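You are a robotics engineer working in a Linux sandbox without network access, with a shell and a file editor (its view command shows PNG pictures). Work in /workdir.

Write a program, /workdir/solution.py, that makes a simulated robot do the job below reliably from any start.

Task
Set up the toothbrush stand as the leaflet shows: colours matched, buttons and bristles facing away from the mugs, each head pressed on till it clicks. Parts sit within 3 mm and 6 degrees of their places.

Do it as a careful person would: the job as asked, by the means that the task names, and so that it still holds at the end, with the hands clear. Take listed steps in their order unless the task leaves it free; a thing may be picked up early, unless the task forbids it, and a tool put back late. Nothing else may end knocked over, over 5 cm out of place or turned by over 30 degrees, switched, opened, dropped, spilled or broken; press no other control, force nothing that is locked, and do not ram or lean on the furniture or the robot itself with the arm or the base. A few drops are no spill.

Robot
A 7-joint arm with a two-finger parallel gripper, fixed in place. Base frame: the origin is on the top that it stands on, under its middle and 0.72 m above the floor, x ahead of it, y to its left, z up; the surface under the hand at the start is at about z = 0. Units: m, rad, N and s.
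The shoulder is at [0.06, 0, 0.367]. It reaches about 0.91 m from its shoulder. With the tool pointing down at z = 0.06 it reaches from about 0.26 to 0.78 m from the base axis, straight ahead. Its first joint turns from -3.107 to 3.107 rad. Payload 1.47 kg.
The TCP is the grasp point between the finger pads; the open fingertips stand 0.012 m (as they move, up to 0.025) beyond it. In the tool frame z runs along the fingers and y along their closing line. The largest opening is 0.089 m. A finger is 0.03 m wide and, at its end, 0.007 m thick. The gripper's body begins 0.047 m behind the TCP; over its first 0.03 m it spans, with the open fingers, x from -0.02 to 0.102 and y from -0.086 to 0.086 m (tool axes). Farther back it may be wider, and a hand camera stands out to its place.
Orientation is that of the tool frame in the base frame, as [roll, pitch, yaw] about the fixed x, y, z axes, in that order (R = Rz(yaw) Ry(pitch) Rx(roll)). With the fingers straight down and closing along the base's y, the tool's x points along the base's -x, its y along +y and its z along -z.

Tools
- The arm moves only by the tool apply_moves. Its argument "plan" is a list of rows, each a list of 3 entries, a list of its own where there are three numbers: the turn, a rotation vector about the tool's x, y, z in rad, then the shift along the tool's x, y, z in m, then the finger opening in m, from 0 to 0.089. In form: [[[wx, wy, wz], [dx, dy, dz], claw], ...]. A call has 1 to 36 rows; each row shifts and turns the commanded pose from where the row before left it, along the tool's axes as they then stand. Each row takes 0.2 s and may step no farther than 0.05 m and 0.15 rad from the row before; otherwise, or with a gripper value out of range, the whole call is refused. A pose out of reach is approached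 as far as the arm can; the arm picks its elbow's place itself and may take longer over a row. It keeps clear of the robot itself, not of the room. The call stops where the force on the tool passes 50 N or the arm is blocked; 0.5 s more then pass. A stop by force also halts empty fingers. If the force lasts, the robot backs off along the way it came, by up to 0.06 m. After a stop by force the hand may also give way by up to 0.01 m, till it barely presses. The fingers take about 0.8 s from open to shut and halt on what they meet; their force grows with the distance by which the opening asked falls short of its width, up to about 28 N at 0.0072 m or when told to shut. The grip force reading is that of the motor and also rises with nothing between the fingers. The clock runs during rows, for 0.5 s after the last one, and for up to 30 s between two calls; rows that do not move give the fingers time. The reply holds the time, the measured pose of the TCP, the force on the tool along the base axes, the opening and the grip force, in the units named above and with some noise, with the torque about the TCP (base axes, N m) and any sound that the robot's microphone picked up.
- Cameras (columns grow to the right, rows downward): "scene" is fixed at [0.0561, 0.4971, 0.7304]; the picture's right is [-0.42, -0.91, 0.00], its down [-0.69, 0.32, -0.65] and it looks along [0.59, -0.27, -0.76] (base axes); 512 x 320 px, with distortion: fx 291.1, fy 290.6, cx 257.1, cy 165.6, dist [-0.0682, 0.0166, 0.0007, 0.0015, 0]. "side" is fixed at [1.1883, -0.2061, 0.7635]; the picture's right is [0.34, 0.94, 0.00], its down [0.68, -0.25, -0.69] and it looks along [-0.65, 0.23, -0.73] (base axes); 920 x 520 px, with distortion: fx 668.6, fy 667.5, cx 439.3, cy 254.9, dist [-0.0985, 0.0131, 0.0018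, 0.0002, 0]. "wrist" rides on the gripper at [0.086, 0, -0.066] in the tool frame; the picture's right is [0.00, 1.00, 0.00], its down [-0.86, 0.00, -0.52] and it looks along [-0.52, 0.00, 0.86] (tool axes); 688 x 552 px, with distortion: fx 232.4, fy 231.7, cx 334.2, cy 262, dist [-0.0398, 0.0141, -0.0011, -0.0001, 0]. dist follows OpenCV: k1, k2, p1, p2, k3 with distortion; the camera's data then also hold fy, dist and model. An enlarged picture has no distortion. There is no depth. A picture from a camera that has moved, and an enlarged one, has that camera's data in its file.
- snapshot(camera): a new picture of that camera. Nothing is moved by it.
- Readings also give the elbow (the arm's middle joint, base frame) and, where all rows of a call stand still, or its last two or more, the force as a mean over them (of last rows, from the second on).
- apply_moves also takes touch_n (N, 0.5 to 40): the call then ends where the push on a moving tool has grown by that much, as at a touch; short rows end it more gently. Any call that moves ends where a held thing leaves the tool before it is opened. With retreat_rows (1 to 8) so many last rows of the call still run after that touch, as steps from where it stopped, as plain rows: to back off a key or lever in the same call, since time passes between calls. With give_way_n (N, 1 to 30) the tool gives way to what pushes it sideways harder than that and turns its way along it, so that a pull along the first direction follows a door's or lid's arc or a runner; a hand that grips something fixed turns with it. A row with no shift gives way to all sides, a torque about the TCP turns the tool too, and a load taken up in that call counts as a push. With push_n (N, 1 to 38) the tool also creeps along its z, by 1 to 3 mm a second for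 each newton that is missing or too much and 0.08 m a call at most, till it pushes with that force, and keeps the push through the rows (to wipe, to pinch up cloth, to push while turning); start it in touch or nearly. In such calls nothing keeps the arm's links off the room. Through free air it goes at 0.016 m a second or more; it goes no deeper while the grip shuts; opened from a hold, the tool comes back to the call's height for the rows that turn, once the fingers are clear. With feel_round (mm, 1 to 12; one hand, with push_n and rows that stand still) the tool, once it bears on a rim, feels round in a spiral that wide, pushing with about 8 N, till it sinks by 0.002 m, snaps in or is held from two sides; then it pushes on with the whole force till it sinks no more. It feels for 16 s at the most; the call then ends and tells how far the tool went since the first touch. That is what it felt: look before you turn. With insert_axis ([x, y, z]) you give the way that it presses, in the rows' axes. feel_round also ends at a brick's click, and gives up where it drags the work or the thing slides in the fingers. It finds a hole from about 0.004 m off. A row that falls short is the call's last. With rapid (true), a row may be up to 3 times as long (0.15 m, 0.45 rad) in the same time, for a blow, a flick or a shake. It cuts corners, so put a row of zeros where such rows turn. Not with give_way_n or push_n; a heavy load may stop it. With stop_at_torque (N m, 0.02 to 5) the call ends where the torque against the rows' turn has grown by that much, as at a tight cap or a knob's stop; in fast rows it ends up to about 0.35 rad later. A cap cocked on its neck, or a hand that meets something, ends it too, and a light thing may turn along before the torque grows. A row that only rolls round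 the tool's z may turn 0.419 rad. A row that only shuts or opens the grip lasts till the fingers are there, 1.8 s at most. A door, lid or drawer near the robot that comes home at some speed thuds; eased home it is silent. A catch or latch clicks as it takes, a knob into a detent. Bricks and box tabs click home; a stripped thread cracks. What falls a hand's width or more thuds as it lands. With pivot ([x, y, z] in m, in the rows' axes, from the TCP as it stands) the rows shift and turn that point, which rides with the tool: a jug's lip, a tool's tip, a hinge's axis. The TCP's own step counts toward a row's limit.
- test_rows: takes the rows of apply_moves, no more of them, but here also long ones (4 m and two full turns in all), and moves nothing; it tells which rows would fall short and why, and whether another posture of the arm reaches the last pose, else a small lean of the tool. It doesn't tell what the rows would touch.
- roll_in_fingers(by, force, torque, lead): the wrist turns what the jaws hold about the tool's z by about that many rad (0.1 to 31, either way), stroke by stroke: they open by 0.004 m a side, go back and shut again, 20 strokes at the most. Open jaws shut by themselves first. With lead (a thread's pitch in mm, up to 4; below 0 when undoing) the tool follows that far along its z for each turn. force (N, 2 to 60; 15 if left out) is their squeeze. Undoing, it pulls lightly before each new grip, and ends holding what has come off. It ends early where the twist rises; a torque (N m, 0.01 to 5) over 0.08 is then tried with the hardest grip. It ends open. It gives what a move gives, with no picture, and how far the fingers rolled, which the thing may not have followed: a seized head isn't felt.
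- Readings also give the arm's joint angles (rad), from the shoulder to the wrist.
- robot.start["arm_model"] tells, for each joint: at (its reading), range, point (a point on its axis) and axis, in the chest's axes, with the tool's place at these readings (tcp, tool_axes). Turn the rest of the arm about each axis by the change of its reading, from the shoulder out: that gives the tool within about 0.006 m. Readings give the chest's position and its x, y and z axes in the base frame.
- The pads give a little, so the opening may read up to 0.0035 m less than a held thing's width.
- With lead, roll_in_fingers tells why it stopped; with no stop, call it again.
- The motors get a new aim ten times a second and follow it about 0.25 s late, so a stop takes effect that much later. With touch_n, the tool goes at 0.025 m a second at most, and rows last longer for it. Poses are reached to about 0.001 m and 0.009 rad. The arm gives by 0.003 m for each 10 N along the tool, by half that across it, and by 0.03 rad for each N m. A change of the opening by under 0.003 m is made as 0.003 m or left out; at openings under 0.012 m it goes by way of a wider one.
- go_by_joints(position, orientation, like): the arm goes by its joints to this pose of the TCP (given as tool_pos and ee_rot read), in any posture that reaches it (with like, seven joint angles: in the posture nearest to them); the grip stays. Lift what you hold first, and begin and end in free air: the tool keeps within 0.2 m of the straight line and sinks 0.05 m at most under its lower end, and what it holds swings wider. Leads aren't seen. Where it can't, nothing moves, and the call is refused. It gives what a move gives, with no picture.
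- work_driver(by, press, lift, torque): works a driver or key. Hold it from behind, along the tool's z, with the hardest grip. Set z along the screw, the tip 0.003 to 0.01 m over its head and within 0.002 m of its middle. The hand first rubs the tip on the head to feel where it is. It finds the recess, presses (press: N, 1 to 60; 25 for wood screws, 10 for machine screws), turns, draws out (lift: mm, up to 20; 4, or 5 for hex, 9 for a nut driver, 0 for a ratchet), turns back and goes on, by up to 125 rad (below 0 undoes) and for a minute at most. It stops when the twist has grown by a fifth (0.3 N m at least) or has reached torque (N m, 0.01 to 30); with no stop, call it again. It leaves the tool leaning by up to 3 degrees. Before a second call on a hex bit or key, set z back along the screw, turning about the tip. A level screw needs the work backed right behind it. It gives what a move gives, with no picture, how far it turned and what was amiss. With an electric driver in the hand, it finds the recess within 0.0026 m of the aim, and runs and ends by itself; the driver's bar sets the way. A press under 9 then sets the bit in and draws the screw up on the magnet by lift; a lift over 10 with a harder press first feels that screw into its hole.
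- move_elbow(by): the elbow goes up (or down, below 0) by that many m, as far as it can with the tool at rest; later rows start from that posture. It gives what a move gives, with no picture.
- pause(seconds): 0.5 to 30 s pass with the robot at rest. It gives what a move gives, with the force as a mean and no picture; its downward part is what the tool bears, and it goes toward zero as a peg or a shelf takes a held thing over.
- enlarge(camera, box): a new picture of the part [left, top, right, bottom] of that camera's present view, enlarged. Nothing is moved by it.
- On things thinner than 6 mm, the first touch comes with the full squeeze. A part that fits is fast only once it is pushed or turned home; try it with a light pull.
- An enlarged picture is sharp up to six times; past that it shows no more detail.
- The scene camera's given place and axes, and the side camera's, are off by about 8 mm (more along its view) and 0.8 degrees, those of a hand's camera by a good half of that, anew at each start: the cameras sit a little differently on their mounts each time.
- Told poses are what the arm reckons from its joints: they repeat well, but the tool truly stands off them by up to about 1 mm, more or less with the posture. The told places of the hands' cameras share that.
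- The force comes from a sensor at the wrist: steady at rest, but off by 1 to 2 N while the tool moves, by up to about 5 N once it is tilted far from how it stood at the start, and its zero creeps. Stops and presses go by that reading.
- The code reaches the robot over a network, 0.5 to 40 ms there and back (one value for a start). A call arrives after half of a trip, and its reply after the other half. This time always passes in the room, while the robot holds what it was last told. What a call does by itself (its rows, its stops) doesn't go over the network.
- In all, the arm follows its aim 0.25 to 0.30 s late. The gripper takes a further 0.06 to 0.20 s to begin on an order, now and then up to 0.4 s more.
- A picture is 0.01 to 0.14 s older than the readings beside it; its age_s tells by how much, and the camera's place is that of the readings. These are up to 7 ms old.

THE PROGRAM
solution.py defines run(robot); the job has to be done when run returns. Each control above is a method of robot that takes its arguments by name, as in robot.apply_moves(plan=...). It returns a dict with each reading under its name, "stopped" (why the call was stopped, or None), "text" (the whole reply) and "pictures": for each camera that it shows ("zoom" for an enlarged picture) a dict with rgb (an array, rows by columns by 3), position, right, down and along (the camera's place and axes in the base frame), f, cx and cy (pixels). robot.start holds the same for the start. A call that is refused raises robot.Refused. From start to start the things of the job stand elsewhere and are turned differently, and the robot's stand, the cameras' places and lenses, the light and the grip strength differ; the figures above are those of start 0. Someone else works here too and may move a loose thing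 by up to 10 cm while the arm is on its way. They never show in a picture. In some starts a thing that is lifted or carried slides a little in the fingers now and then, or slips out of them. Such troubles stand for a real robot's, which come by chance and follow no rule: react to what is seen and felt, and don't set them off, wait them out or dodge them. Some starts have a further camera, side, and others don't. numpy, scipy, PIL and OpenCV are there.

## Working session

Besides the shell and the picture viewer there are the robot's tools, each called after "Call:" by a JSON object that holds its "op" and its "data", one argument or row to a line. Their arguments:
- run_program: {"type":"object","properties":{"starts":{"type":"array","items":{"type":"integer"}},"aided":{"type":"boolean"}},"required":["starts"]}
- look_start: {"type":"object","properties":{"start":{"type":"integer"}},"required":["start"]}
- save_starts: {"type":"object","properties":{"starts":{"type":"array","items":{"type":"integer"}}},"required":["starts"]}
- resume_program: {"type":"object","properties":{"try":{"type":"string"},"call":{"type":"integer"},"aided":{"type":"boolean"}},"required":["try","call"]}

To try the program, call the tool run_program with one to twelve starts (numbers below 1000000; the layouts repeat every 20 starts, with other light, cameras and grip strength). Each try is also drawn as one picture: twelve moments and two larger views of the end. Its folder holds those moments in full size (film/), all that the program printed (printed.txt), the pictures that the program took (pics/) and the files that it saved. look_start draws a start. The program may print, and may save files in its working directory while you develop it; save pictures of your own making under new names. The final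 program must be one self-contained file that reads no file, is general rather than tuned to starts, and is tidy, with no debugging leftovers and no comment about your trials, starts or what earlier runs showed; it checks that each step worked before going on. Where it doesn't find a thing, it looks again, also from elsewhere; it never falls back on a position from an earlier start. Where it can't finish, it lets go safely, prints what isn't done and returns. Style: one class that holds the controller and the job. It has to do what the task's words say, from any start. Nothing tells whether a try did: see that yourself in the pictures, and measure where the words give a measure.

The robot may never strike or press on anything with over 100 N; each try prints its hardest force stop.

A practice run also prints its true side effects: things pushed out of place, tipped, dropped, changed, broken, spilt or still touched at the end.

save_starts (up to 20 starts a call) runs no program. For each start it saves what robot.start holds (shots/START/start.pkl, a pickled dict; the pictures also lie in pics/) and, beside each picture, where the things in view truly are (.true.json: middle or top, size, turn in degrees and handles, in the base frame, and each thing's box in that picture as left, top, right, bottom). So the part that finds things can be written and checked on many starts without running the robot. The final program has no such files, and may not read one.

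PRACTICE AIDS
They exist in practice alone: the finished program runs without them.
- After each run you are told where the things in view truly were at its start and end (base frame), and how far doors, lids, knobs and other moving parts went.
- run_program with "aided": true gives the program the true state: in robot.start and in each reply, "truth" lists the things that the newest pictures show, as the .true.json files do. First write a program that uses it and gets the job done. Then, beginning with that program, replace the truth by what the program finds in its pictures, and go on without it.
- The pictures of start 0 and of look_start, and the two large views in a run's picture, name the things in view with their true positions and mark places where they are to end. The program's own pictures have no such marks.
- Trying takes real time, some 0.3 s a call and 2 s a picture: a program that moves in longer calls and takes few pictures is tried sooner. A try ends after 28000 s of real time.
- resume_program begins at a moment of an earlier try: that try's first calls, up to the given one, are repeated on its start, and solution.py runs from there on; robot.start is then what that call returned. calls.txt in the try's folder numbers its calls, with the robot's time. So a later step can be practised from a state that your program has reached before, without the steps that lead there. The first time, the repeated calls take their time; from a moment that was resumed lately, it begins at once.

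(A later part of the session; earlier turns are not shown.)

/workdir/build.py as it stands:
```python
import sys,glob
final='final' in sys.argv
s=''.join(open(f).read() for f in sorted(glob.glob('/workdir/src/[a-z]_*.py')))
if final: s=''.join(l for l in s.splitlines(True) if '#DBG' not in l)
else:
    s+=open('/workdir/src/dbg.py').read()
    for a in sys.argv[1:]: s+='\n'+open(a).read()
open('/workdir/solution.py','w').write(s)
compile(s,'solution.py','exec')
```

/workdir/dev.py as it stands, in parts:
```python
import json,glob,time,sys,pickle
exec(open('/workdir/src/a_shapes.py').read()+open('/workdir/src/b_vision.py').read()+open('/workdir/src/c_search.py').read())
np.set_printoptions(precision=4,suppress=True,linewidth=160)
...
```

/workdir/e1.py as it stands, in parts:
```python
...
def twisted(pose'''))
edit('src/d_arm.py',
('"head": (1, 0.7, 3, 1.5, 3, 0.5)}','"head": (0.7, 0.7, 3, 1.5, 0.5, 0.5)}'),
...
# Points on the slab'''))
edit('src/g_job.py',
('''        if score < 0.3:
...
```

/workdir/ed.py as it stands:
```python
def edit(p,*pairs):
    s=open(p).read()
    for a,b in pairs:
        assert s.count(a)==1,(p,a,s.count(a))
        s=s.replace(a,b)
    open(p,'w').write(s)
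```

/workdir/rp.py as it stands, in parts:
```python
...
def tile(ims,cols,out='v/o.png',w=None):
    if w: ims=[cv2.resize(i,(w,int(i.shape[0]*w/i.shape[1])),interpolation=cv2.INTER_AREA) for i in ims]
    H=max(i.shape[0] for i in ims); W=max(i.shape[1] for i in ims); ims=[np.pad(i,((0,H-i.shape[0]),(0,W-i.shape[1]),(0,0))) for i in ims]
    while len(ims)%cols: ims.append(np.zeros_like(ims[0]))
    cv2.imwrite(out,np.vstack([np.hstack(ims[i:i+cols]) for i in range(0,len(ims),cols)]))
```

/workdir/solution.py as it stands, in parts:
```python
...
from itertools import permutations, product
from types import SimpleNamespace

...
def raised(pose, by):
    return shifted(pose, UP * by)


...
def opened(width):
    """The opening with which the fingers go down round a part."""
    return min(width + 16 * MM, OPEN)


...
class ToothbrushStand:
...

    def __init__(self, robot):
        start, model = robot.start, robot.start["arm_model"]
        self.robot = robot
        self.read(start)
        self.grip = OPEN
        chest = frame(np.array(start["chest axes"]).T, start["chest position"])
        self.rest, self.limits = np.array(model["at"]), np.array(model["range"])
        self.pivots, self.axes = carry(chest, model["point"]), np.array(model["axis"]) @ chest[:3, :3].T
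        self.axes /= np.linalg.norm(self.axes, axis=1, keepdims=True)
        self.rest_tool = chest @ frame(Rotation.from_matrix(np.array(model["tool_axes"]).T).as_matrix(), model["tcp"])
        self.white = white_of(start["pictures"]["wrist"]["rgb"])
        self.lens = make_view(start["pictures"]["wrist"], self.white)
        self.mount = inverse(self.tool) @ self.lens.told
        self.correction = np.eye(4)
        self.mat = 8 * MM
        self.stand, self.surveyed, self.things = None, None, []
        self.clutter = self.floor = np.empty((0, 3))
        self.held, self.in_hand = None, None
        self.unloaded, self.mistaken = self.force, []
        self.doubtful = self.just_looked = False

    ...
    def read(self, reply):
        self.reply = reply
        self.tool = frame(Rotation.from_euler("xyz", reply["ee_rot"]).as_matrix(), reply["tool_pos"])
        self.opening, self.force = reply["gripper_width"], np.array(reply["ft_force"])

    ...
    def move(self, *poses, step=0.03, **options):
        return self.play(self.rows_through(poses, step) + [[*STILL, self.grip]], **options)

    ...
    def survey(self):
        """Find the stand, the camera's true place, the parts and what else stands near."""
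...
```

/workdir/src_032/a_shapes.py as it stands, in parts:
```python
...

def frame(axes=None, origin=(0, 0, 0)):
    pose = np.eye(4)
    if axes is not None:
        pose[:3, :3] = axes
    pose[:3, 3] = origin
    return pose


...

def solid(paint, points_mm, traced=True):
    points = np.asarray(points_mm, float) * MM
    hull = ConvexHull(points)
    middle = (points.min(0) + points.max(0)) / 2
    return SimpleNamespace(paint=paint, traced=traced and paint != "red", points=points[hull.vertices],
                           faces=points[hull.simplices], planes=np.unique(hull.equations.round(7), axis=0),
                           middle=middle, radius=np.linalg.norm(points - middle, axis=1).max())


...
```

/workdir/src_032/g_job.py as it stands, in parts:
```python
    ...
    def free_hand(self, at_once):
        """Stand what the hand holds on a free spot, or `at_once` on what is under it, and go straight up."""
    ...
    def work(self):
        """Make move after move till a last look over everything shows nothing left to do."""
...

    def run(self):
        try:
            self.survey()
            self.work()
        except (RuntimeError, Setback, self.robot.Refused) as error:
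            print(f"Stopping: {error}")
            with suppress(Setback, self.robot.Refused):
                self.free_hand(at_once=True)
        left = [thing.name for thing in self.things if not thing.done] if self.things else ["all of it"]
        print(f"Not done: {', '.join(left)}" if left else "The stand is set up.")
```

```bash
cd /workdir && python - <<'E'
from ed import edit
edit('src/g_job.py',
("""    def run(self):
        try:
            self.survey()
            self.work()
        except (RuntimeError, Setback, self.robot.Refused) as error:
            print(f"Stopping: {error}")
            with suppress(Setback, self.robot.Refused):
                self.free_hand(at_once=True)
""","""    def run(self):
        \"\"\"Do the job; however it ends, leave the hand empty and well clear, and tell what is not done.\"\"\"
        try:
            self.survey()
            self.work()
        except (RuntimeError, ValueError, cv2.error, Setback, self.robot.Refused) as error:
            print(f"Stopping: {error}")
        with suppress(Setback, self.robot.Refused):
            self.free_hand(at_once=True)
            self.move(raised(self.tool, 0.08))
"""))
E
python build.py final && cat > chk.py <<'E'
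import ast,re,collections
s=open('solution.py').read(); t=ast.parse(s)
print('lines',s.count('\n'),'long',[i+1 for i,l in enumerate(s.split('\n')) if len(l)>120],'dbg' in s.lower(), 'open(' in s.replace('opened(',''), 'trailing',[i+1 for i,l in enumerate(s.split('\n')) if l!=l.rstrip()])
loads=collections.Counter()
for n in ast.walk(t):
    if isinstance(n,ast.Name) and isinstance(n.ctx,ast.Load): loads[n.id]+=1
    if isinstance(n,ast.Attribute) and isinstance(n.ctx,ast.Load): loads[n.attr]+=1
for n in ast.walk(t):
    if isinstance(n,(ast.FunctionDef,ast.ClassDef)) and not loads[n.name] and n.name!='__init__': print('unused def',n.name)
    if isinstance(n,(ast.Import,ast.ImportFrom)):
        for a in n.names:
            if not loads[a.asname or a.name]: print('unused import',a.name)
    if isinstance(n,ast.Attribute) and isinstance(n.ctx,ast.Store) and not loads[n.attr]: print('unused attr',n.attr)
    if isinstance(n,ast.Call) and getattr(n.func,'id','')=='SimpleNamespace':
        for k in n.keywords:
            if k.arg and not loads[k.arg]: print('unused field',k.arg)
    if isinstance(n,ast.FunctionDef):
        L={x.id for x in ast.walk(n) if isinstance(x,ast.Name) and isinstance(x.ctx,ast.Load)}
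        for x in ast.walk(n):
            if isinstance(x,ast.Name) and isinstance(x.ctx,ast.Store) and x.id not in L and x.id!='_': print('unused local',n.name,x.id)
        for a in n.args.args:
            if a.arg not in L: print('unused arg',n.name,a.arg)
for n in t.body:
    if isinstance(n,ast.Assign):
        for x in ast.walk(n):
            if isinstance(x,ast.Name) and isinstance(x.ctx,ast.Store) and not loads[x.id]: print('unused const',x.id)
E
python chk.py; grep -n "#" solution.py | cut -c1-150; grep -n -B3 -A3 "^class \|^def run\|^def white_of\|^# Where a part must\|^# For each kind" solution.py | head -90
```

```text
lines 1841 long [] False False trailing []
26:# Hue from and to (degrees), least saturation, and least saturation under a sheen, after white balance.
36:# The turn about its axis after which a part looks the same again.
496:# Where a part must (+1) and must not (-1) show a paint ("own": its colour): millimetres along its
497:# axis, toward the camera and to both sides.
509:# The ways that a fallen part's axis may point.
677:# For each kind, in millimetres: width at the grip, height of the grip's middle and its distance from the fingertips.
679:# For a part that lies: widths and heights at which it can be gripped.
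682:# How far a lying part rolls while it passes under the ends of the shut fingers.
684:# Which way the camera, in the stand's frame, best sees a part go into its seat.
686:# How far above its seat a part's foot first meets what takes it.
688:# How far above its seat a part is past all that can catch it; a head has a ledge in its bore that takes a push.
690:# How far a pose may be off, in shifts and turns: for a part on the mat, in its seat or fallen, and for the stand.
695:# The same for a held part, in millimetres and degrees along and about the tool's axes.
698:# Places round the stand, in its frame, where a part that has rolled away is looked for.
700:# Points on the slab that the arm is bolted to.
754:        # A shallow grip keeps off the stand's plate, and one that is rolled round the axis reaches farther.
806:    # Moving
884:    # Keeping clear
923:        # Loose parts may have been moved, so the empty hand passes over the tallest of them.
946:            # A load may slide down in the fingers, so it passes higher over things than over the bare mat.
1001:    # Looking
1241:    # Planning
1293:        # With the camera right over it, a head hides the handle that it is to go on.
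1369:        # A ring that is tipped over half way drops flat by itself.
1450:    # Taking a part
1559:    # Setting it down
1668:    # Finishing it
1712:            # A head that has clicked is stiff to turn, and the pads give.
1764:    # The job
267-    return tilt_of(thing.pose) > 35 * DEG
268-
269-
270:def white_of(rgb):
271-    """The colour cast of a picture, from its bright and nearly grey pixels."""
272-    pixels = rgb[::3, ::3].reshape(-1, 3).astype(float) + 1
273-    pixels = pixels[pixels.max(1) < 252]
--
493-
494-
495-
496:# Where a part must (+1) and must not (-1) show a paint ("own": its colour): millimetres along its
497-# axis, toward the camera and to both sides.
498-PROBES = {
499-    "mug": [("own", 1, 36, 0, 0), ("own", 1, 8, 26, 0), ("own", 1, 36, 0, 20), ("own", 1, 66, -15, 0),
--
674-                     for z in np.arange(0, points[:, 2].max() + 0.13, 0.012)])
675-
676-
677:# For each kind, in millimetres: width at the grip, height of the grip's middle and its distance from the fingertips.
678-GRIPS = {"mug": (52, 56, 12), "tube": (19, 74, 12), "handle": (27, 97, 10), "ring": (19.6, 6, 4), "head": (14.4, 16, 6)}
679-# For a part that lies: widths and heights at which it can be gripped.
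680-LYING_GRIPS = {"mug": ((53, 42), (51, 56)), "tube": ((31, 16), (32, 34), (35, 55)), "ring": ((19.6, 5),),
--
703-CELL, CELLS = 5 * MM, 520
704-
705-
706:class Setback(Exception):
707-    """A step did not work out; a new look may mend it."""
708-
709-
--
779-    return found
780-
781-
782:class ToothbrushStand:
783-    """The controller of the arm and its camera, and the job."""
784-
785-    def __init__(self, robot):
--
1837-        print(f"Not done: {', '.join(left)}" if left else "The stand is set up.")
1838-
1839-
1840:def run(robot):
1841-    ToothbrushStand(robot).run()
```

```bash
cd /workdir && python - <<'E'
from ed import edit
edit('src/a_shapes.py',
("\n\ndef frame(axes=None","\n\n# Poses\n\ndef frame(axes=None"),
("\n\ndef solid(paint","\n\n# Shapes of the parts and the hand\n\ndef solid(paint"))
s=open('src/b_vision.py').read(); open('src/b_vision.py','w').write("# Matching shapes to pictures\n\n"+s.rstrip('\n')+"\n\n\n")
s=open('src/c_search.py').read(); open('src/c_search.py','w').write("# Finding things\n\n"+s.lstrip('\n').rstrip('\n')+"\n\n\n")
s=open('src/d_arm.py').read(); open('src/d_arm.py','w').write("# Grasps and seats\n\n"+s.lstrip('\n'))
E
python build.py final && python chk.py && python - <<'E'
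s=open('/workdir/solution.py').read()
print(s.count('\n\n\n\n'), repr(s[-60:]))
E
grep -n -B3 -A3 "^# Poses\|^# Shapes of\|^# Matching\|^# Finding\|^# Grasps" solution.py | cut -c1-100; cp solution.py final_033.py
```

```text
lines 1850 long [] False False trailing []
0 'et up.")\n\n\ndef run(robot):\n    ToothbrushStand(robot).run()\n'
38-ROUND = ("mug", "ring")
39-
40-
41:# Poses
42-
43-def frame(axes=None, origin=(0, 0, 0)):
44-    pose = np.eye(4)
--
112-    return turn(UP * heading) @ np.diag([-1.0, 1.0, -1.0]) @ turn([0, -lean, 0])
113-
114-
115:# Shapes of the parts and the hand
116-
117-def solid(paint, points_mm, traced=True):
118-    points = np.asarray(points_mm, float) * MM
--
271-    return tilt_of(thing.pose) > 35 * DEG
272-
273-
274:# Matching shapes to pictures
275-
276-def white_of(rgb):
277-    """The colour cast of a picture, from its bright and nearly grey pixels."""
--
498-    return quality(views, thing, others)
499-
500-
501:# Finding things
502-
503-# Where a part must (+1) and must not (-1) show a paint ("own": its colour): millimetres along i
504-# axis, toward the camera and to both sides.
--
681-                     for z in np.arange(0, points[:, 2].max() + 0.13, 0.012)])
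682-
683-
684:# Grasps and seats
685-
686-# For each kind, in millimetres: width at the grip, height of the grip's middle and its distance
687-GRIPS = {"mug": (52, 56, 12), "tube": (19, 74, 12), "handle": (27, 97, 10), "ring": (19.6, 6, 4)
```

Call:
{"op": "run_program", "data": {
  "starts": [800,802,804,807,810,815,817,819,803,812,816,818]
}}

```text
start 800: the program ran to its end; ended at 969 s after 548 calls; force stops 0; side effects: none; picture: runs/033_start800/film.png
truly, at the start (base frame, m): blue tooth mug middle [0.651, -0.332, 0.044], turned 136.0 degrees; blue toothbrush handle middle [0.279, 0.039, 0.084], turned 140.0 degrees; blue marker ring middle [0.605, -0.025, 0.013], turned 52.0 degrees; pink tooth mug middle [0.587, -0.268, 0.044], turned 136.0 degrees; pink toothbrush handle middle [0.223, 0.096, 0.084], turned 152.0 degrees; pink marker ring middle [0.751, -0.205, 0.013], turned 86.0 degrees; green tooth mug middle [0.718, -0.283, 0.044], turned 10.0 degrees; green toothbrush handle middle [0.339, 0.099, 0.084], turned 149.0 degrees; green marker ring middle [0.57, 0.013, 0.013], turned -138.0 degrees; yellow tooth mug middle [0.654, -0.201, 0.044], turned 133.0 degrees; yellow toothbrush handle middle [0.283, 0.156, 0.084], turned 118.0 degrees; yellow marker ring middle [0.595, 0.113, 0.013], turned -14.0 degrees; stand-up toothpaste middle [0.563, 0.171, 0.068], turned -18.0 degrees; brush head middle [0.8, -0.175, 0.046], turned 156.0 degrees; brush head middle [0.758, -0.133, 0.046], turned 121.0 degrees; brush head middle [0.715, -0.09, 0.046], turned 149.0 degrees
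truly, at the end (base frame, m): blue tooth mug middle [0.55, -0.178, 0.062], turned 151.0 degrees; blue toothbrush handle middle [0.597, -0.132, 0.101], turned 135.0 degrees; blue marker ring middle [0.596, -0.132, 0.153], turned 86.0 degrees; pink tooth mug middle [0.501, -0.128, 0.062], turned 165.0 degrees; pink toothbrush handle middle [0.546, -0.082, 0.101], turned 135.0 degrees; pink marker ring middle [0.546, -0.082, 0.153], turned 100.0 degrees; green tooth mug middle [0.451, -0.08, 0.062], turned 130.0 degrees; green toothbrush handle middle [0.497, -0.034, 0.101], turned 135.0 degrees; green marker ring middle [0.497, -0.034, 0.153], turned -173.0 degrees; yellow tooth mug middle [0.402, -0.03, 0.062], turned 148.0 degrees; yellow toothbrush handle middle [0.447, 0.016, 0.101], turned 135.0 degrees; yellow marker ring middle [0.447, 0.016, 0.153], turned -88.0 degrees; stand-up toothpaste middle [0.366, 0.017, 0.086], turned 135.0 degrees; brush head middle [0.598, -0.131, 0.196], turned 134.0 degrees; brush head middle [0.448, 0.017, 0.196], turned 135.0 degrees; brush head middle [0.498, -0.032, 0.196], turned 135.0 degrees
The stand is set up.

start 802: the program ran to its end; ended at 918 s after 533 calls; force stops 0; side effects: none; picture: runs/033_start802/film.png
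truly, at the start (base frame, m): blue tooth mug middle [0.237, -0.618, 0.044], turned 34.0 degrees; blue toothbrush handle middle [0.225, -0.07, 0.084], turned 95.0 degrees; blue marker ring middle [0.469, -0.2, 0.013], turned 63.0 degrees; pink tooth mug middle [0.456, -0.351, 0.044], turned -106.0 degrees; pink toothbrush handle middle [0.225, 0.01, 0.084], turned 107.0 degrees; pink marker ring middle [0.402, -0.452, 0.013], turned -168.0 degrees; green tooth mug middle [0.352, -0.601, 0.044], turned -24.0 degrees; green toothbrush handle middle [0.31, -0.07, 0.084], turned 104.0 degrees; green marker ring middle [0.481, -0.143, 0.013], turned -148.0 degrees; yellow tooth mug middle [0.32, -0.505, 0.044], turned 88.0 degrees; yellow toothbrush handle middle [0.31, 0.01, 0.084], turned 73.0 degrees; yellow marker ring middle [0.493, -0.284, 0.013], turned -104.0 degrees; stand-up toothpaste middle [0.382, -0.067, 0.068], turned -84.0 degrees; brush head middle [0.442, -0.589, 0.046], turned 111.0 degrees; brush head middle [0.442, -0.531, 0.046], turned 76.0 degrees; brush head middle [0.442, -0.47, 0.046], turned 104.0 degrees
truly, at the end (base frame, m): blue tooth mug middle [0.263, -0.416, 0.062], turned 48.0 degrees; blue toothbrush handle middle [0.328, -0.416, 0.101], turned 89.0 degrees; blue marker ring middle [0.328, -0.416, 0.153], turned 32.0 degrees; pink tooth mug middle [0.264, -0.345, 0.062], turned -76.0 degrees; pink toothbrush handle middle [0.328, -0.346, 0.101], turned 90.0 degrees; pink marker ring middle [0.329, -0.345, 0.153], turned -168.0 degrees; green tooth mug middle [0.263, -0.276, 0.062], turned -40.0 degrees; green toothbrush handle middle [0.328, -0.275, 0.101], turned 90.0 degrees; green marker ring middle [0.328, -0.275, 0.153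], turned -149.0 degrees; yellow tooth mug middle [0.263, -0.205, 0.062], turned 73.0 degrees; yellow toothbrush handle middle [0.327, -0.204, 0.101], turned 90.0 degrees; yellow marker ring middle [0.327, -0.204, 0.153], turned -176.0 degrees; stand-up toothpaste middle [0.27, -0.147, 0.086], turned -90.0 degrees; brush head middle [0.33, -0.415, 0.196], turned 91.0 degrees; brush head middle [0.329, -0.275, 0.196], turned 89.0 degrees; brush head middle [0.33, -0.346, 0.196], turned 92.0 degrees
The stand is set up.

start 804: the program ran to its end; ended at 877 s after 501 calls; force stops 2, the hardest at 50 N; side effects: none; picture: runs/033_start804/film.png
truly, at the start (base frame, m): blue tooth mug middle [0.651, -0.262, 0.044], turned 136.0 degrees; blue toothbrush handle middle [0.279, 0.11, 0.084], turned 140.0 degrees; blue marker ring middle [0.567, 0.209, 0.013], turned -115.0 degrees; pink tooth mug middle [0.587, -0.198, 0.044], turned 135.0 degrees; pink toothbrush handle middle [0.223, 0.166, 0.084], turned 152.0 degrees; pink marker ring middle [0.696, -0.076, 0.013], turned 11.0 degrees; green tooth mug middle [0.709, -0.212, 0.044], turned -132.0 degrees; green toothbrush handle middle [0.339, 0.17, 0.084], turned 149.0 degrees; green marker ring middle [0.47, 0.174, 0.013], turned -144.0 degrees; yellow tooth mug middle [0.654, -0.131, 0.044], turned 133.0 degrees; yellow toothbrush handle middle [0.283, 0.226, 0.084], turned 118.0 degrees; yellow marker ring middle [0.754, -0.003, 0.013], turned -93.0 degrees; stand-up toothpaste middle [0.431, 0.359, 0.068], turned -73.0 degrees; brush head middle [0.8, -0.104, 0.046], turned 156.0 degrees; brush head middle [0.758, -0.063, 0.046], turned 121.0 degrees; brush head middle [0.715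, -0.02, 0.046], turned 149.0 degrees
truly, at the end (base frame, m): blue tooth mug middle [0.55, -0.108, 0.062], turned -164.0 degrees; blue toothbrush handle middle [0.597, -0.062, 0.101], turned 135.0 degrees; blue marker ring middle [0.596, -0.061, 0.153], turned -174.0 degrees; pink tooth mug middle [0.501, -0.059, 0.062], turned 151.0 degrees; pink toothbrush handle middle [0.547, -0.012, 0.101], turned 135.0 degrees; pink marker ring middle [0.547, -0.012, 0.153], turned 14.0 degrees; green tooth mug middle [0.451, -0.008, 0.062], turned -117.0 degrees; green toothbrush handle middle [0.497, 0.037, 0.101], turned 135.0 degrees; green marker ring middle [0.498, 0.037, 0.153], turned -144.0 degrees; yellow tooth mug middle [0.401, 0.041, 0.062], turned 164.0 degrees; yellow toothbrush handle middle [0.448, 0.087, 0.101], turned 134.0 degrees; yellow marker ring middle [0.447, 0.087, 0.153], turned -96.0 degrees; stand-up toothpaste middle [0.365, 0.086, 0.086], turned -45.0 degrees; brush head middle [0.598, -0.06, 0.196], turned 135.0 degrees; brush head middle [0.449, 0.088, 0.196], turned 134.0 degrees; brush head middle [0.499, 0.038, 0.196], turned 136.0 degrees
The stand is set up.

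start 807: the program ran to its end; ended at 861 s after 495 calls; force stops 1, the hardest at 50 N; side effects: none; picture: runs/033_start807/film.png
truly, at the start (base frame, m): blue tooth mug middle [0.623, -0.346, 0.044], turned -34.0 degrees; blue toothbrush handle middle [0.279, 0.039, 0.084], turned 140.0 degrees; blue marker ring middle [0.669, 0.027, 0.013], turned -14.0 degrees; pink tooth mug middle [0.587, -0.268, 0.044], turned 136.0 degrees; pink toothbrush handle middle [0.223, 0.096, 0.084], turned 152.0 degrees; pink marker ring middle [0.548, 0.135, 0.013], turned -160.0 degrees; green tooth mug middle [0.754, -0.24, 0.044], turned -94.0 degrees; green toothbrush handle middle [0.339, 0.099, 0.084], turned 149.0 degrees; green marker ring middle [0.506, 0.033, 0.013], turned 107.0 degrees; yellow tooth mug middle [0.654, -0.201, 0.044], turned 133.0 degrees; yellow toothbrush handle middle [0.283, 0.156, 0.084], turned 118.0 degrees; yellow marker ring middle [0.493, 0.147, 0.013], turned -29.0 degrees; stand-up toothpaste middle [0.358, 0.183, 0.068], turned 132.0 degrees; brush head middle [0.8, -0.175, 0.046], turned 156.0 degrees; brush head middle [0.758, -0.133, 0.046], turned 121.0 degrees; brush head middle [0.715, -0.09, 0.046], turned 149.0 degrees
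truly, at the end (base frame, m): blue tooth mug middle [0.551, -0.178, 0.062], turned -19.0 degrees; blue toothbrush handle middle [0.596, -0.133, 0.101], turned 135.0 degrees; blue marker ring middle [0.596, -0.133, 0.153], turned -47.0 degrees; pink tooth mug middle [0.501, -0.128, 0.062], turned 166.0 degrees; pink toothbrush handle middle [0.548, -0.082, 0.101], turned 135.0 degrees; pink marker ring middle [0.547, -0.082, 0.153], turned -159.0 degrees; green tooth mug middle [0.452, -0.079, 0.062], turned -3.0 degrees; green toothbrush handle middle [0.497, -0.033, 0.101], turned 136.0 degrees; green marker ring middle [0.497, -0.034, 0.153], turned 108.0 degrees; yellow tooth mug middle [0.402, -0.03, 0.062], turned 149.0 degrees; yellow toothbrush handle middle [0.447, 0.016, 0.101], turned 135.0 degrees; yellow marker ring middle [0.446, 0.016, 0.153], turned 0.0 degrees; stand-up toothpaste middle [0.365, 0.017, 0.086], turned 136.0 degrees; brush head middle [0.598, -0.132, 0.196], turned 135.0 degrees; brush head middle [0.448, 0.017, 0.196], turned 133.0 degrees; brush head middle [0.498, -0.032, 0.196], turned 138.0 degrees
The stand is set up.

start 810: the simulator could not run this start; take another

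start 815: the program ran to its end; ended at 855 s after 500 calls; force stops 0; side effects: none; picture: runs/033_start815/film.png
truly, at the start (base frame, m): blue tooth mug middle [0.649, -0.43, 0.044], turned 174.0 degrees; blue toothbrush handle middle [0.279, -0.032, 0.084], turned 140.0 degrees; blue marker ring middle [0.525, -0.044, 0.013], turned 55.0 degrees; pink tooth mug middle [0.587, -0.339, 0.044], turned 136.0 degrees; pink toothbrush handle middle [0.223, 0.025, 0.084], turned 152.0 degrees; pink marker ring middle [0.638, -0.104, 0.013], turned -104.0 degrees; green tooth mug middle [0.748, -0.096, 0.044], turned 129.0 degrees; green toothbrush handle middle [0.339, 0.028, 0.084], turned 149.0 degrees; green marker ring middle [0.654, -0.056, 0.013], turned 84.0 degrees; yellow tooth mug middle [0.654, -0.272, 0.044], turned 133.0 degrees; yellow toothbrush handle middle [0.283, 0.085, 0.084], turned 118.0 degrees; yellow marker ring middle [0.619, 0.006, 0.013], turned -138.0 degrees; stand-up toothpaste middle [0.574, 0.089, 0.068], turned 115.0 degrees; brush head middle [0.8, -0.245, 0.046], turned 156.0 degrees; brush head middle [0.758, -0.204, 0.046], turned 121.0 degrees; brush head middle [0.715, -0.161, 0.046], turned 149.0 degrees
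truly, at the end (base frame, m): blue tooth mug middle [0.55, -0.249, 0.062], turned 129.0 degrees; blue toothbrush handle middle [0.596, -0.203, 0.101], turned 134.0 degrees; blue marker ring middle [0.596, -0.203, 0.153], turned 40.0 degrees; pink tooth mug middle [0.502, -0.199, 0.062], turned 150.0 degrees; pink toothbrush handle middle [0.548, -0.153, 0.101], turned 135.0 degrees; pink marker ring middle [0.548, -0.154, 0.153], turned -45.0 degrees; green tooth mug middle [0.451, -0.149, 0.062], turned -171.0 degrees; green toothbrush handle middle [0.497, -0.104, 0.101], turned 133.0 degrees; green marker ring middle [0.496, -0.104, 0.153], turned 68.0 degrees; yellow tooth mug middle [0.401, -0.1, 0.062], turned 133.0 degrees; yellow toothbrush handle middle [0.448, -0.054, 0.101], turned 135.0 degrees; yellow marker ring middle [0.448, -0.054, 0.153], turned -98.0 degrees; stand-up toothpaste middle [0.365, -0.054, 0.086], turned 135.0 degrees; brush head middle [0.597, -0.202, 0.196], turned 136.0 degrees; brush head middle [0.449, -0.053, 0.196], turned 133.0 degrees; brush head middle [0.498, -0.102, 0.196], turned 136.0 degrees
The stand is set up.

start 817: the program ran to its end; ended at 1017 s after 570 calls; force stops 0; side effects: none; picture: runs/033_start817/film.png
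truly, at the start (base frame, m): blue tooth mug middle [0.686, -0.297, 0.044], turned 136.0 degrees; blue toothbrush handle middle [0.315, 0.074, 0.084], turned 140.0 degrees; blue marker ring middle [0.515, 0.11, 0.013], turned -18.0 degrees; pink tooth mug middle [0.711, -0.144, 0.044], turned -43.0 degrees; pink toothbrush handle middle [0.258, 0.131, 0.084], turned 152.0 degrees; pink marker ring middle [0.596, 0.176, 0.013], turned -21.0 degrees; green tooth mug middle [0.809, -0.194, 0.044], turned 134.0 degrees; green toothbrush handle middle [0.375, 0.134, 0.084], turned 149.0 degrees; green marker ring middle [0.664, -0.05, 0.013], turned 32.0 degrees; yellow tooth mug middle [0.67, 0.076, 0.044], turned 49.0 degrees; yellow toothbrush handle middle [0.318, 0.191, 0.084], turned 118.0 degrees; yellow marker ring middle [0.545, 0.077, 0.013], turned -92.0 degrees; stand-up toothpaste middle [0.443, 0.271, 0.068], turned 49.0 degrees; brush head middle [0.835, -0.14, 0.046], turned 156.0 degrees; brush head middle [0.794, -0.098, 0.046], turned 121.0 degrees; brush head middle [0.751, -0.055, 0.046], turned 149.0 degrees
truly, at the end (base frame, m): blue tooth mug middle [0.586, -0.143, 0.062], turned 150.0 degrees; blue toothbrush handle middle [0.631, -0.097, 0.101], turned 135.0 degrees; blue marker ring middle [0.631, -0.097, 0.153], turned -33.0 degrees; pink tooth mug middle [0.537, -0.093, 0.062], turned -44.0 degrees; pink toothbrush handle middle [0.582, -0.048, 0.101], turned 136.0 degrees; pink marker ring middle [0.582, -0.048, 0.153], turned 23.0 degrees; green tooth mug middle [0.486, -0.043, 0.062], turned 50.0 degrees; green toothbrush handle middle [0.532, 0.001, 0.101], turned 135.0 degrees; green marker ring middle [0.533, 0.001, 0.153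], turned -13.0 degrees; yellow tooth mug middle [0.437, 0.006, 0.062], turned 49.0 degrees; yellow toothbrush handle middle [0.484, 0.051, 0.101], turned 135.0 degrees; yellow marker ring middle [0.483, 0.051, 0.153], turned -94.0 degrees; stand-up toothpaste middle [0.401, 0.052, 0.086], turned 135.0 degrees; brush head middle [0.633, -0.096, 0.196], turned 135.0 degrees; brush head middle [0.485, 0.053, 0.196], turned 134.0 degrees; brush head middle [0.534, 0.003, 0.196], turned 137.0 degrees
the green ring is not seen as it should be in the fingers
The stand is set up.

start 819: the program ran to its end; ended at 879 s after 497 calls; force stops 2, the hardest at 50 N; side effects: none; picture: runs/033_start819/film.png
truly, at the start (base frame, m): blue tooth mug middle [0.626, -0.28, 0.044], turned -39.0 degrees; blue toothbrush handle middle [0.244, 0.074, 0.084], turned 140.0 degrees; blue marker ring middle [0.492, 0.091, 0.013], turned 101.0 degrees; pink tooth mug middle [0.552, -0.233, 0.044], turned 136.0 degrees; pink toothbrush handle middle [0.187, 0.131, 0.084], turned 152.0 degrees; pink marker ring middle [0.67, 0.03, 0.013], turned -97.0 degrees; green tooth mug middle [0.682, -0.23, 0.044], turned 129.0 degrees; green toothbrush handle middle [0.304, 0.134, 0.084], turned 149.0 degrees; green marker ring middle [0.59, 0.12, 0.013], turned -116.0 degrees; yellow tooth mug middle [0.619, -0.166, 0.044], turned 133.0 degrees; yellow toothbrush handle middle [0.247, 0.191, 0.084], turned 118.0 degrees; yellow marker ring middle [0.594, -0.039, 0.013], turned -67.0 degrees; stand-up toothpaste middle [0.499, 0.232, 0.068], turned -116.0 degrees; brush head middle [0.765, -0.139, 0.046], turned 156.0 degrees; brush head middle [0.723, -0.098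, 0.046], turned 121.0 degrees; brush head middle [0.68, -0.055, 0.046], turned 149.0 degrees
truly, at the end (base frame, m): blue tooth mug middle [0.515, -0.142, 0.062], turned -24.0 degrees; blue toothbrush handle middle [0.561, -0.096, 0.102], turned 135.0 degrees; blue marker ring middle [0.561, -0.096, 0.153], turned 101.0 degrees; pink tooth mug middle [0.466, -0.093, 0.062], turned 164.0 degrees; pink toothbrush handle middle [0.511, -0.047, 0.102], turned 135.0 degrees; pink marker ring middle [0.511, -0.048, 0.153], turned -118.0 degrees; green tooth mug middle [0.416, -0.043, 0.062], turned 160.0 degrees; green toothbrush handle middle [0.463, 0.003, 0.102], turned 135.0 degrees; green marker ring middle [0.463, 0.002, 0.153], turned -172.0 degrees; yellow tooth mug middle [0.366, 0.006, 0.062], turned -166.0 degrees; yellow toothbrush handle middle [0.412, 0.052, 0.102], turned 135.0 degrees; yellow marker ring middle [0.412, 0.052, 0.153], turned -64.0 degrees; stand-up toothpaste middle [0.33, 0.052, 0.086], turned -46.0 degrees; brush head middle [0.562, -0.095, 0.196], turned 133.0 degrees; brush head middle [0.413, 0.054, 0.196], turned 133.0 degrees; brush head middle [0.464, 0.004, 0.196], turned 137.0 degrees
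The stand is set up.

start 803: the program ran to its end; ended at 1667 s after 895 calls; force stops 1, the hardest at 50 N; side effects: none; picture: runs/033_start803/film.png
truly, at the start (base frame, m): blue tooth mug middle [0.195, -0.703, 0.044], turned -55.0 degrees; blue toothbrush handle middle [0.225, -0.17, 0.084], turned 95.0 degrees; blue marker ring middle [0.42, -0.267, 0.013], turned -158.0 degrees; pink tooth mug middle [0.225, -0.605, 0.044], turned 90.0 degrees; pink toothbrush handle middle [0.225, -0.09, 0.084], turned 107.0 degrees; pink marker ring middle [0.383, -0.447, 0.013], turned 45.0 degrees; green tooth mug middle [0.339, -0.717, 0.044], turned 180.0 degrees; green toothbrush handle middle [0.31, -0.17, 0.084], turned 104.0 degrees; green marker ring middle [0.487, -0.405, 0.013], turned 162.0 degrees; yellow tooth mug middle [0.312, -0.627, 0.044], turned 61.0 degrees; yellow toothbrush handle middle [0.31, -0.09, 0.084], turned 73.0 degrees; yellow marker ring middle [0.499, -0.283, 0.013], turned -100.0 degrees; stand-up toothpaste middle [0.495, -0.212, 0.068], turned -4.0 degrees; brush head middle [0.442, -0.689, 0.046], turned 111.0 degrees; brush head middle [0.442, -0.631, 0.046], turned 76.0 degrees; brush head middle [0.442, -0.57, 0.046], turned 104.0 degrees
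truly, at the end (base frame, m): blue tooth mug middle [0.263, -0.516, 0.062], turned -38.0 degrees; blue toothbrush handle middle [0.328, -0.515, 0.101], turned 90.0 degrees; blue marker ring middle [0.328, -0.516, 0.153], turned -172.0 degrees; pink tooth mug middle [0.263, -0.444, 0.062], turned 92.0 degrees; pink toothbrush handle middle [0.329, -0.445, 0.101], turned 89.0 degrees; pink marker ring middle [0.329, -0.446, 0.153], turned 45.0 degrees; green tooth mug middle [0.264, -0.375, 0.062], turned 121.0 degrees; green toothbrush handle middle [0.328, -0.375, 0.101], turned 90.0 degrees; green marker ring middle [0.328, -0.374, 0.153], turned 163.0 degrees; yellow tooth mug middle [0.263, -0.305, 0.062], turned -24.0 degrees; yellow toothbrush handle middle [0.328, -0.305, 0.101], turned 90.0 degrees; yellow marker ring middle [0.328, -0.305, 0.153], turned -171.0 degrees; stand-up toothpaste middle [0.271, -0.247, 0.086], turned 89.0 degrees; brush head middle [0.33, -0.515, 0.196], turned 91.0 degrees; brush head middle [0.33, -0.306, 0.196], turned 88.0 degrees; brush head middle [0.33, -0.375, 0.196], turned 89.0 degrees
the green handle is not where it was
the green handle is not where it was
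the green handle is not where it was
the green handle is not where it was
the head is not seen as it should be in the fingers
the head is not seen as it should be in the fingers
the head is not seen as it should be in the fingers
the head is not seen as it should be in the fingers
the head is not seen as it should be in the fingers
The stand is set up.

start 812: the program ran to its end; ended at 888 s after 513 calls; force stops 2, the hardest at 50 N; side effects: none; picture: runs/033_start812/film.png
truly, at the start (base frame, m): blue tooth mug middle [0.661, -0.313, 0.044], turned 117.0 degrees; blue toothbrush handle middle [0.315, 0.074, 0.084], turned 140.0 degrees; blue marker ring middle [0.668, 0.017, 0.013], turned 146.0 degrees; pink tooth mug middle [0.622, -0.233, 0.044], turned 136.0 degrees; pink toothbrush handle middle [0.258, 0.131, 0.084], turned 152.0 degrees; pink marker ring middle [0.653, 0.103, 0.013], turned -116.0 degrees; green tooth mug middle [0.803, -0.22, 0.044], turned -50.0 degrees; green toothbrush handle middle [0.375, 0.135, 0.084], turned 149.0 degrees; green marker ring middle [0.738, 0.026, 0.013], turned -171.0 degrees; yellow tooth mug middle [0.739, -0.156, 0.044], turned 117.0 degrees; yellow toothbrush handle middle [0.318, 0.191, 0.084], turned 118.0 degrees; yellow marker ring middle [0.583, 0.188, 0.013], turned 40.0 degrees; stand-up toothpaste middle [0.507, 0.296, 0.068], turned 19.0 degrees; brush head middle [0.835, -0.139, 0.046], turned 156.0 degrees; brush head middle [0.794, -0.098, 0.046], turned 121.0 degrees; brush head middle [0.751, -0.055, 0.046], turned 149.0 degrees
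truly, at the end (base frame, m): blue tooth mug middle [0.586, -0.143, 0.062], turned 131.0 degrees; blue toothbrush handle middle [0.632, -0.096, 0.101], turned 135.0 degrees; blue marker ring middle [0.632, -0.095, 0.153], turned 90.0 degrees; pink tooth mug middle [0.536, -0.092, 0.062], turned -180.0 degrees; pink toothbrush handle middle [0.582, -0.047, 0.101], turned 136.0 degrees; pink marker ring middle [0.581, -0.047, 0.153], turned -176.0 degrees; green tooth mug middle [0.486, -0.044, 0.062], turned -110.0 degrees; green toothbrush handle middle [0.532, 0.001, 0.101], turned 135.0 degrees; green marker ring middle [0.532, 0.002, 0.153], turned -168.0 degrees; yellow tooth mug middle [0.438, 0.006, 0.062], turned 56.0 degrees; yellow toothbrush handle middle [0.483, 0.052, 0.101], turned 135.0 degrees; yellow marker ring middle [0.482, 0.052, 0.153], turned -23.0 degrees; stand-up toothpaste middle [0.401, 0.052, 0.086], turned 135.0 degrees; brush head middle [0.633, -0.094, 0.196], turned 136.0 degrees; brush head middle [0.484, 0.053, 0.196], turned 134.0 degrees; brush head middle [0.534, 0.003, 0.196], turned 135.0 degrees
The stand is set up.

start 816: the program ran to its end; ended at 888 s after 524 calls; force stops 1, the hardest at 50 N; side effects: none; picture: runs/033_start816/film.png
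truly, at the start (base frame, m): blue tooth mug middle [0.71, -0.305, 0.044], turned -104.0 degrees; blue toothbrush handle middle [0.315, 0.074, 0.084], turned 140.0 degrees; blue marker ring middle [0.506, 0.166, 0.013], turned -160.0 degrees; pink tooth mug middle [0.622, -0.233, 0.044], turned 136.0 degrees; pink toothbrush handle middle [0.258, 0.131, 0.084], turned 152.0 degrees; pink marker ring middle [0.801, -0.029, 0.013], turned 24.0 degrees; green tooth mug middle [0.789, -0.193, 0.044], turned 154.0 degrees; green toothbrush handle middle [0.375, 0.135, 0.084], turned 149.0 degrees; green marker ring middle [0.66, 0.121, 0.013], turned -5.0 degrees; yellow tooth mug middle [0.689, -0.166, 0.044], turned 133.0 degrees; yellow toothbrush handle middle [0.318, 0.191, 0.084], turned 118.0 degrees; yellow marker ring middle [0.6, 0.153, 0.013], turned 18.0 degrees; stand-up toothpaste middle [0.452, 0.211, 0.068], turned 49.0 degrees; brush head middle [0.835, -0.139, 0.046], turned 156.0 degrees; brush head middle [0.794, -0.098, 0.046], turned 121.0 degrees; brush head middle [0.751, -0.055, 0.046], turned 149.0 degrees
truly, at the end (base frame, m): blue tooth mug middle [0.586, -0.143, 0.062], turned -89.0 degrees; blue toothbrush handle middle [0.632, -0.097, 0.101], turned 135.0 degrees; blue marker ring middle [0.632, -0.097, 0.153], turned -131.0 degrees; pink tooth mug middle [0.537, -0.093, 0.062], turned 150.0 degrees; pink toothbrush handle middle [0.582, -0.048, 0.101], turned 135.0 degrees; pink marker ring middle [0.582, -0.048, 0.153], turned 22.0 degrees; green tooth mug middle [0.487, -0.043, 0.062], turned 94.0 degrees; green toothbrush handle middle [0.533, 0.002, 0.101], turned 135.0 degrees; green marker ring middle [0.533, 0.002, 0.153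], turned -65.0 degrees; yellow tooth mug middle [0.437, 0.005, 0.062], turned 148.0 degrees; yellow toothbrush handle middle [0.484, 0.052, 0.101], turned 134.0 degrees; yellow marker ring middle [0.484, 0.052, 0.153], turned -5.0 degrees; stand-up toothpaste middle [0.402, 0.052, 0.086], turned 135.0 degrees; brush head middle [0.633, -0.096, 0.196], turned 136.0 degrees; brush head middle [0.485, 0.053, 0.196], turned 134.0 degrees; brush head middle [0.534, 0.004, 0.196], turned 136.0 degrees
The stand is set up.

start 818: the program ran to its end; ended at 888 s after 501 calls; force stops 2, the hardest at 50 N; side effects: none; picture: runs/033_start818/film.png
truly, at the start (base frame, m): blue tooth mug middle [0.717, 0.088, 0.044], turned 90.0 degrees; blue toothbrush handle middle [0.27, 0.125, 0.084], turned -175.0 degrees; blue marker ring middle [0.54, 0.335, 0.013], turned -106.0 degrees; pink tooth mug middle [0.546, 0.394, 0.044], turned 82.0 degrees; pink toothbrush handle middle [0.19, 0.125, 0.084], turned -163.0 degrees; pink marker ring middle [0.443, 0.287, 0.013], turned -88.0 degrees; green tooth mug middle [0.726, 0.41, 0.044], turned -54.0 degrees; green toothbrush handle middle [0.27, 0.21, 0.084], turned -166.0 degrees; green marker ring middle [0.492, 0.286, 0.013], turned 162.0 degrees; yellow tooth mug middle [0.738, 0.225, 0.044], turned -39.0 degrees; yellow toothbrush handle middle [0.19, 0.21, 0.084], turned 163.0 degrees; yellow marker ring middle [0.629, 0.295, 0.013], turned -51.0 degrees; stand-up toothpaste middle [0.278, 0.316, 0.068], turned 56.0 degrees; brush head middle [0.789, 0.342, 0.046], turned -159.0 degrees; brush head middle [0.73, 0.342, 0.046], turned 166.0 degrees; brush head middle [0.67, 0.342, 0.046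], turned -166.0 degrees
truly, at the end (base frame, m): blue tooth mug middle [0.615, 0.163, 0.062], turned 105.0 degrees; blue toothbrush handle middle [0.616, 0.228, 0.101], turned 180.0 degrees; blue marker ring middle [0.616, 0.228, 0.153], turned -17.0 degrees; pink tooth mug middle [0.545, 0.162, 0.062], turned -9.0 degrees; pink toothbrush handle middle [0.545, 0.227, 0.101], turned -180.0 degrees; pink marker ring middle [0.545, 0.227, 0.153], turned -95.0 degrees; green tooth mug middle [0.474, 0.164, 0.062], turned 36.0 degrees; green toothbrush handle middle [0.475, 0.228, 0.101], turned 179.0 degrees; green marker ring middle [0.475, 0.229, 0.153], turned 161.0 degrees; yellow tooth mug middle [0.405, 0.163, 0.062], turned 65.0 degrees; yellow toothbrush handle middle [0.404, 0.228, 0.101], turned 180.0 degrees; yellow marker ring middle [0.404, 0.228, 0.153], turned -53.0 degrees; stand-up toothpaste middle [0.347, 0.17, 0.086], turned -1.0 degrees; brush head middle [0.616, 0.23, 0.196], turned -179.0 degrees; brush head middle [0.404, 0.23, 0.196], turned 178.0 degrees; brush head middle [0.545, 0.229, 0.196], turned -178.0 degrees
The stand is set up.
```

```bash
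cd /workdir && ls runs/033_start803 && ls runs/033_start803/pics | wc -l && head -5 runs/033_start803/calls.txt | cut -c1-250 && cat runs/033_start803/printed.txt; grep -c . runs/033_start803/calls.txt; awk '{print $0}' runs/033_start803/calls.txt | cut -c1-60 | sed -n '95,135p'
```

```text
calls.txt
film
film.png
pics
printed.txt
solution.py
678
1 2.3 s apply_moves
2 5.2 s go_by_joints
3 6.1 s apply_moves
4 6.2 s snapshot
5 10.9 s apply_moves
the green handle is not where it was
the green handle is not where it was
the green handle is not where it was
the green handle is not where it was
the head is not seen as it should be in the fingers
the head is not seen as it should be in the fingers
the head is not seen as it should be in the fingers
the head is not seen as it should be in the fingers
the head is not seen as it should be in the fingers
The stand is set up.
895
95 184.5 s snapshot
96 186.2 s apply_moves
97 186.2 s enlarge
98 189.2 s apply_moves
99 189.2 s snapshot
100 190.9 s apply_moves
101 190.9 s enlarge
102 191.9 s apply_moves
103 195.5 s apply_moves
104 195.5 s enlarge
105 196.5 s apply_moves
106 198.3 s apply_moves
107 199.8 s apply_moves
108 199.8 s enlarge
109 205.2 s apply_moves
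110 205.2 s enlarge
111 209.0 s apply_moves
112 209.1 s enlarge
113 209.2 s enlarge
114 210.6 s apply_moves
115 212.4 s apply_moves
116 214.9 s apply_moves
117 216.2 s apply_moves
118 218.2 s apply_moves
119 218.2 s enlarge
120 222.8 s apply_moves
121 222.9 s snapshot
122 224.1 s apply_moves
123 224.1 s enlarge
124 225.3 s apply_moves
125 230.1 s apply_moves
126 230.1 s enlarge
127 231.1 s apply_moves
128 232.8 s apply_moves
129 234.4 s apply_moves
130 234.4 s enlarge
131 239.3 s apply_moves
132 239.3 s enlarge
133 242.6 s apply_moves
134 242.6 s enlarge
135 242.7 s enlarge
```

View /workdir/runs/033_start803/film.png

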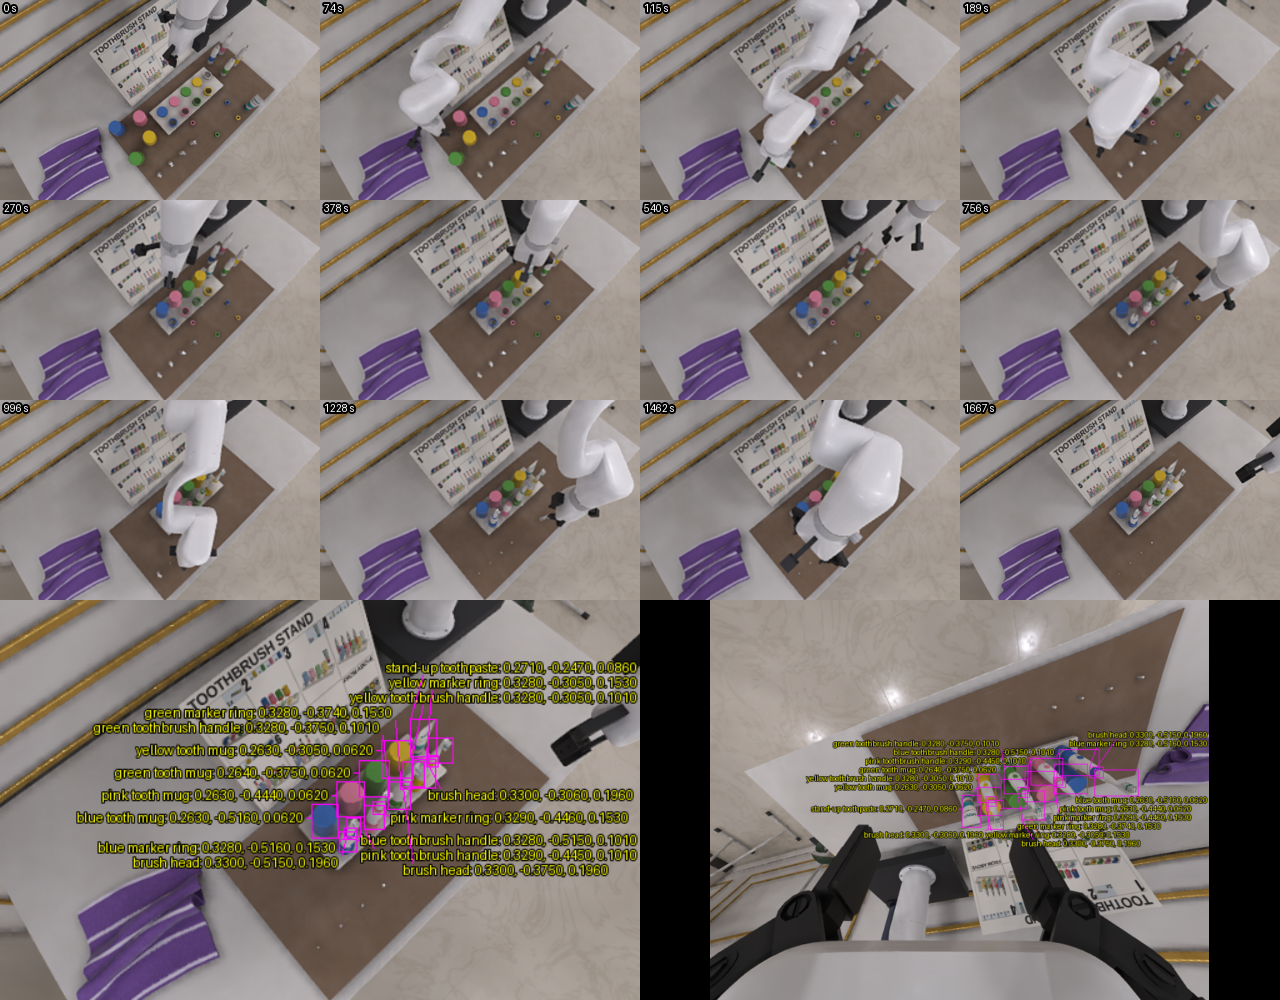

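```bash
cd /workdir && ls runs/033_start803/pics | head -8; awk '$2>240 && $2<345' runs/033_start803/calls.txt | grep -v apply_moves | tr '\n' ';'; echo; ls runs/033_start803/pics/*.png | xargs -n1 basename | sort -n | awk -F_ '$1>=55 && $1<=100' | tr '\n' ' '; cat runs/033_start803/pics/060_*.json
```

```text
000_scene.json
000_scene.png
000_side.json
000_side.png
000_wrist.json
000_wrist.png
005_wrist.json
005_wrist.png
134 242.6 s enlarge;135 242.7 s enlarge;141 253.4 s enlarge;143 261.2 s snapshot;144 261.3 s enlarge;147 270.3 s snapshot;148 270.3 s enlarge;150 274.5 s snapshot;152 278.4 s snapshot;153 278.4 s enlarge;155 282.0 s snapshot;156 282.1 s enlarge;158 285.4 s snapshot;159 285.5 s enlarge;161 289.2 s snapshot;164 301.9 s enlarge;167 306.5 s enlarge;171 310.6 s enlarge;173 314.2 s enlarge;175 319.7 s enlarge;176 319.8 s enlarge;182 329.9 s enlarge;184 337.2 s snapshot;185 337.3 s enlarge;
055_zoom.png 058_wrist.png 060_zoom.png 064_zoom.png 068_zoom.png 071_zoom.png 073_zoom.png 074_zoom.png 081_zoom.png 084_wrist.png 086_zoom.png 089_wrist.png 091_zoom.png 094_zoom.png 099_zoom.png {"position": [0.3536, -0.7766, 0.2174], "right": [-0.9652, -0.2615, 0.0009], "down": [-0.2536, 0.9368, 0.2411], "along": [-0.0639, 0.2325, -0.9705], "f": 916.3, "cx": 378.8, "cy": 170.8, "age_s": 0.052}
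```

```bash
cd /workdir && ls runs/033_start803/pics/*.png | xargs -n1 basename | sort -n | awk -F_ '$1>=140 && $1<=200' | tr '\n' ' '; python - <<'E'
import cv2,glob,os
from rp import tile
fs=sorted(glob.glob('runs/033_start803/pics/*.png'),key=lambda x:int(os.path.basename(x).split('_')[0]))
sel=[f for f in fs if 143<=int(os.path.basename(f).split('_')[0])<=147 or 184<=int(os.path.basename(f).split('_')[0])<=188]
ims=[]
for f in sel:
    im=cv2.imread(f)[::-1,::-1].copy(); cv2.putText(im,os.path.basename(f),(4,22),0,0.8,(0,255,255),2); ims.append(im)
tile(ims,3,'v/o.png',600)
E
```

```text
141_zoom.png 144_wrist.png 146_zoom.png 149_zoom.png 153_zoom.png 156_zoom.png 158_zoom.png 159_zoom.png 166_zoom.png 168_wrist.png 169_zoom.png 173_wrist.png 174_zoom.png 176_wrist.png 178_wrist.png 179_zoom.png 181_wrist.png 182_zoom.png 185_wrist.png 186_zoom.png 188_wrist.png 192_zoom.png 195_zoom.png 199_zoom.png 
```

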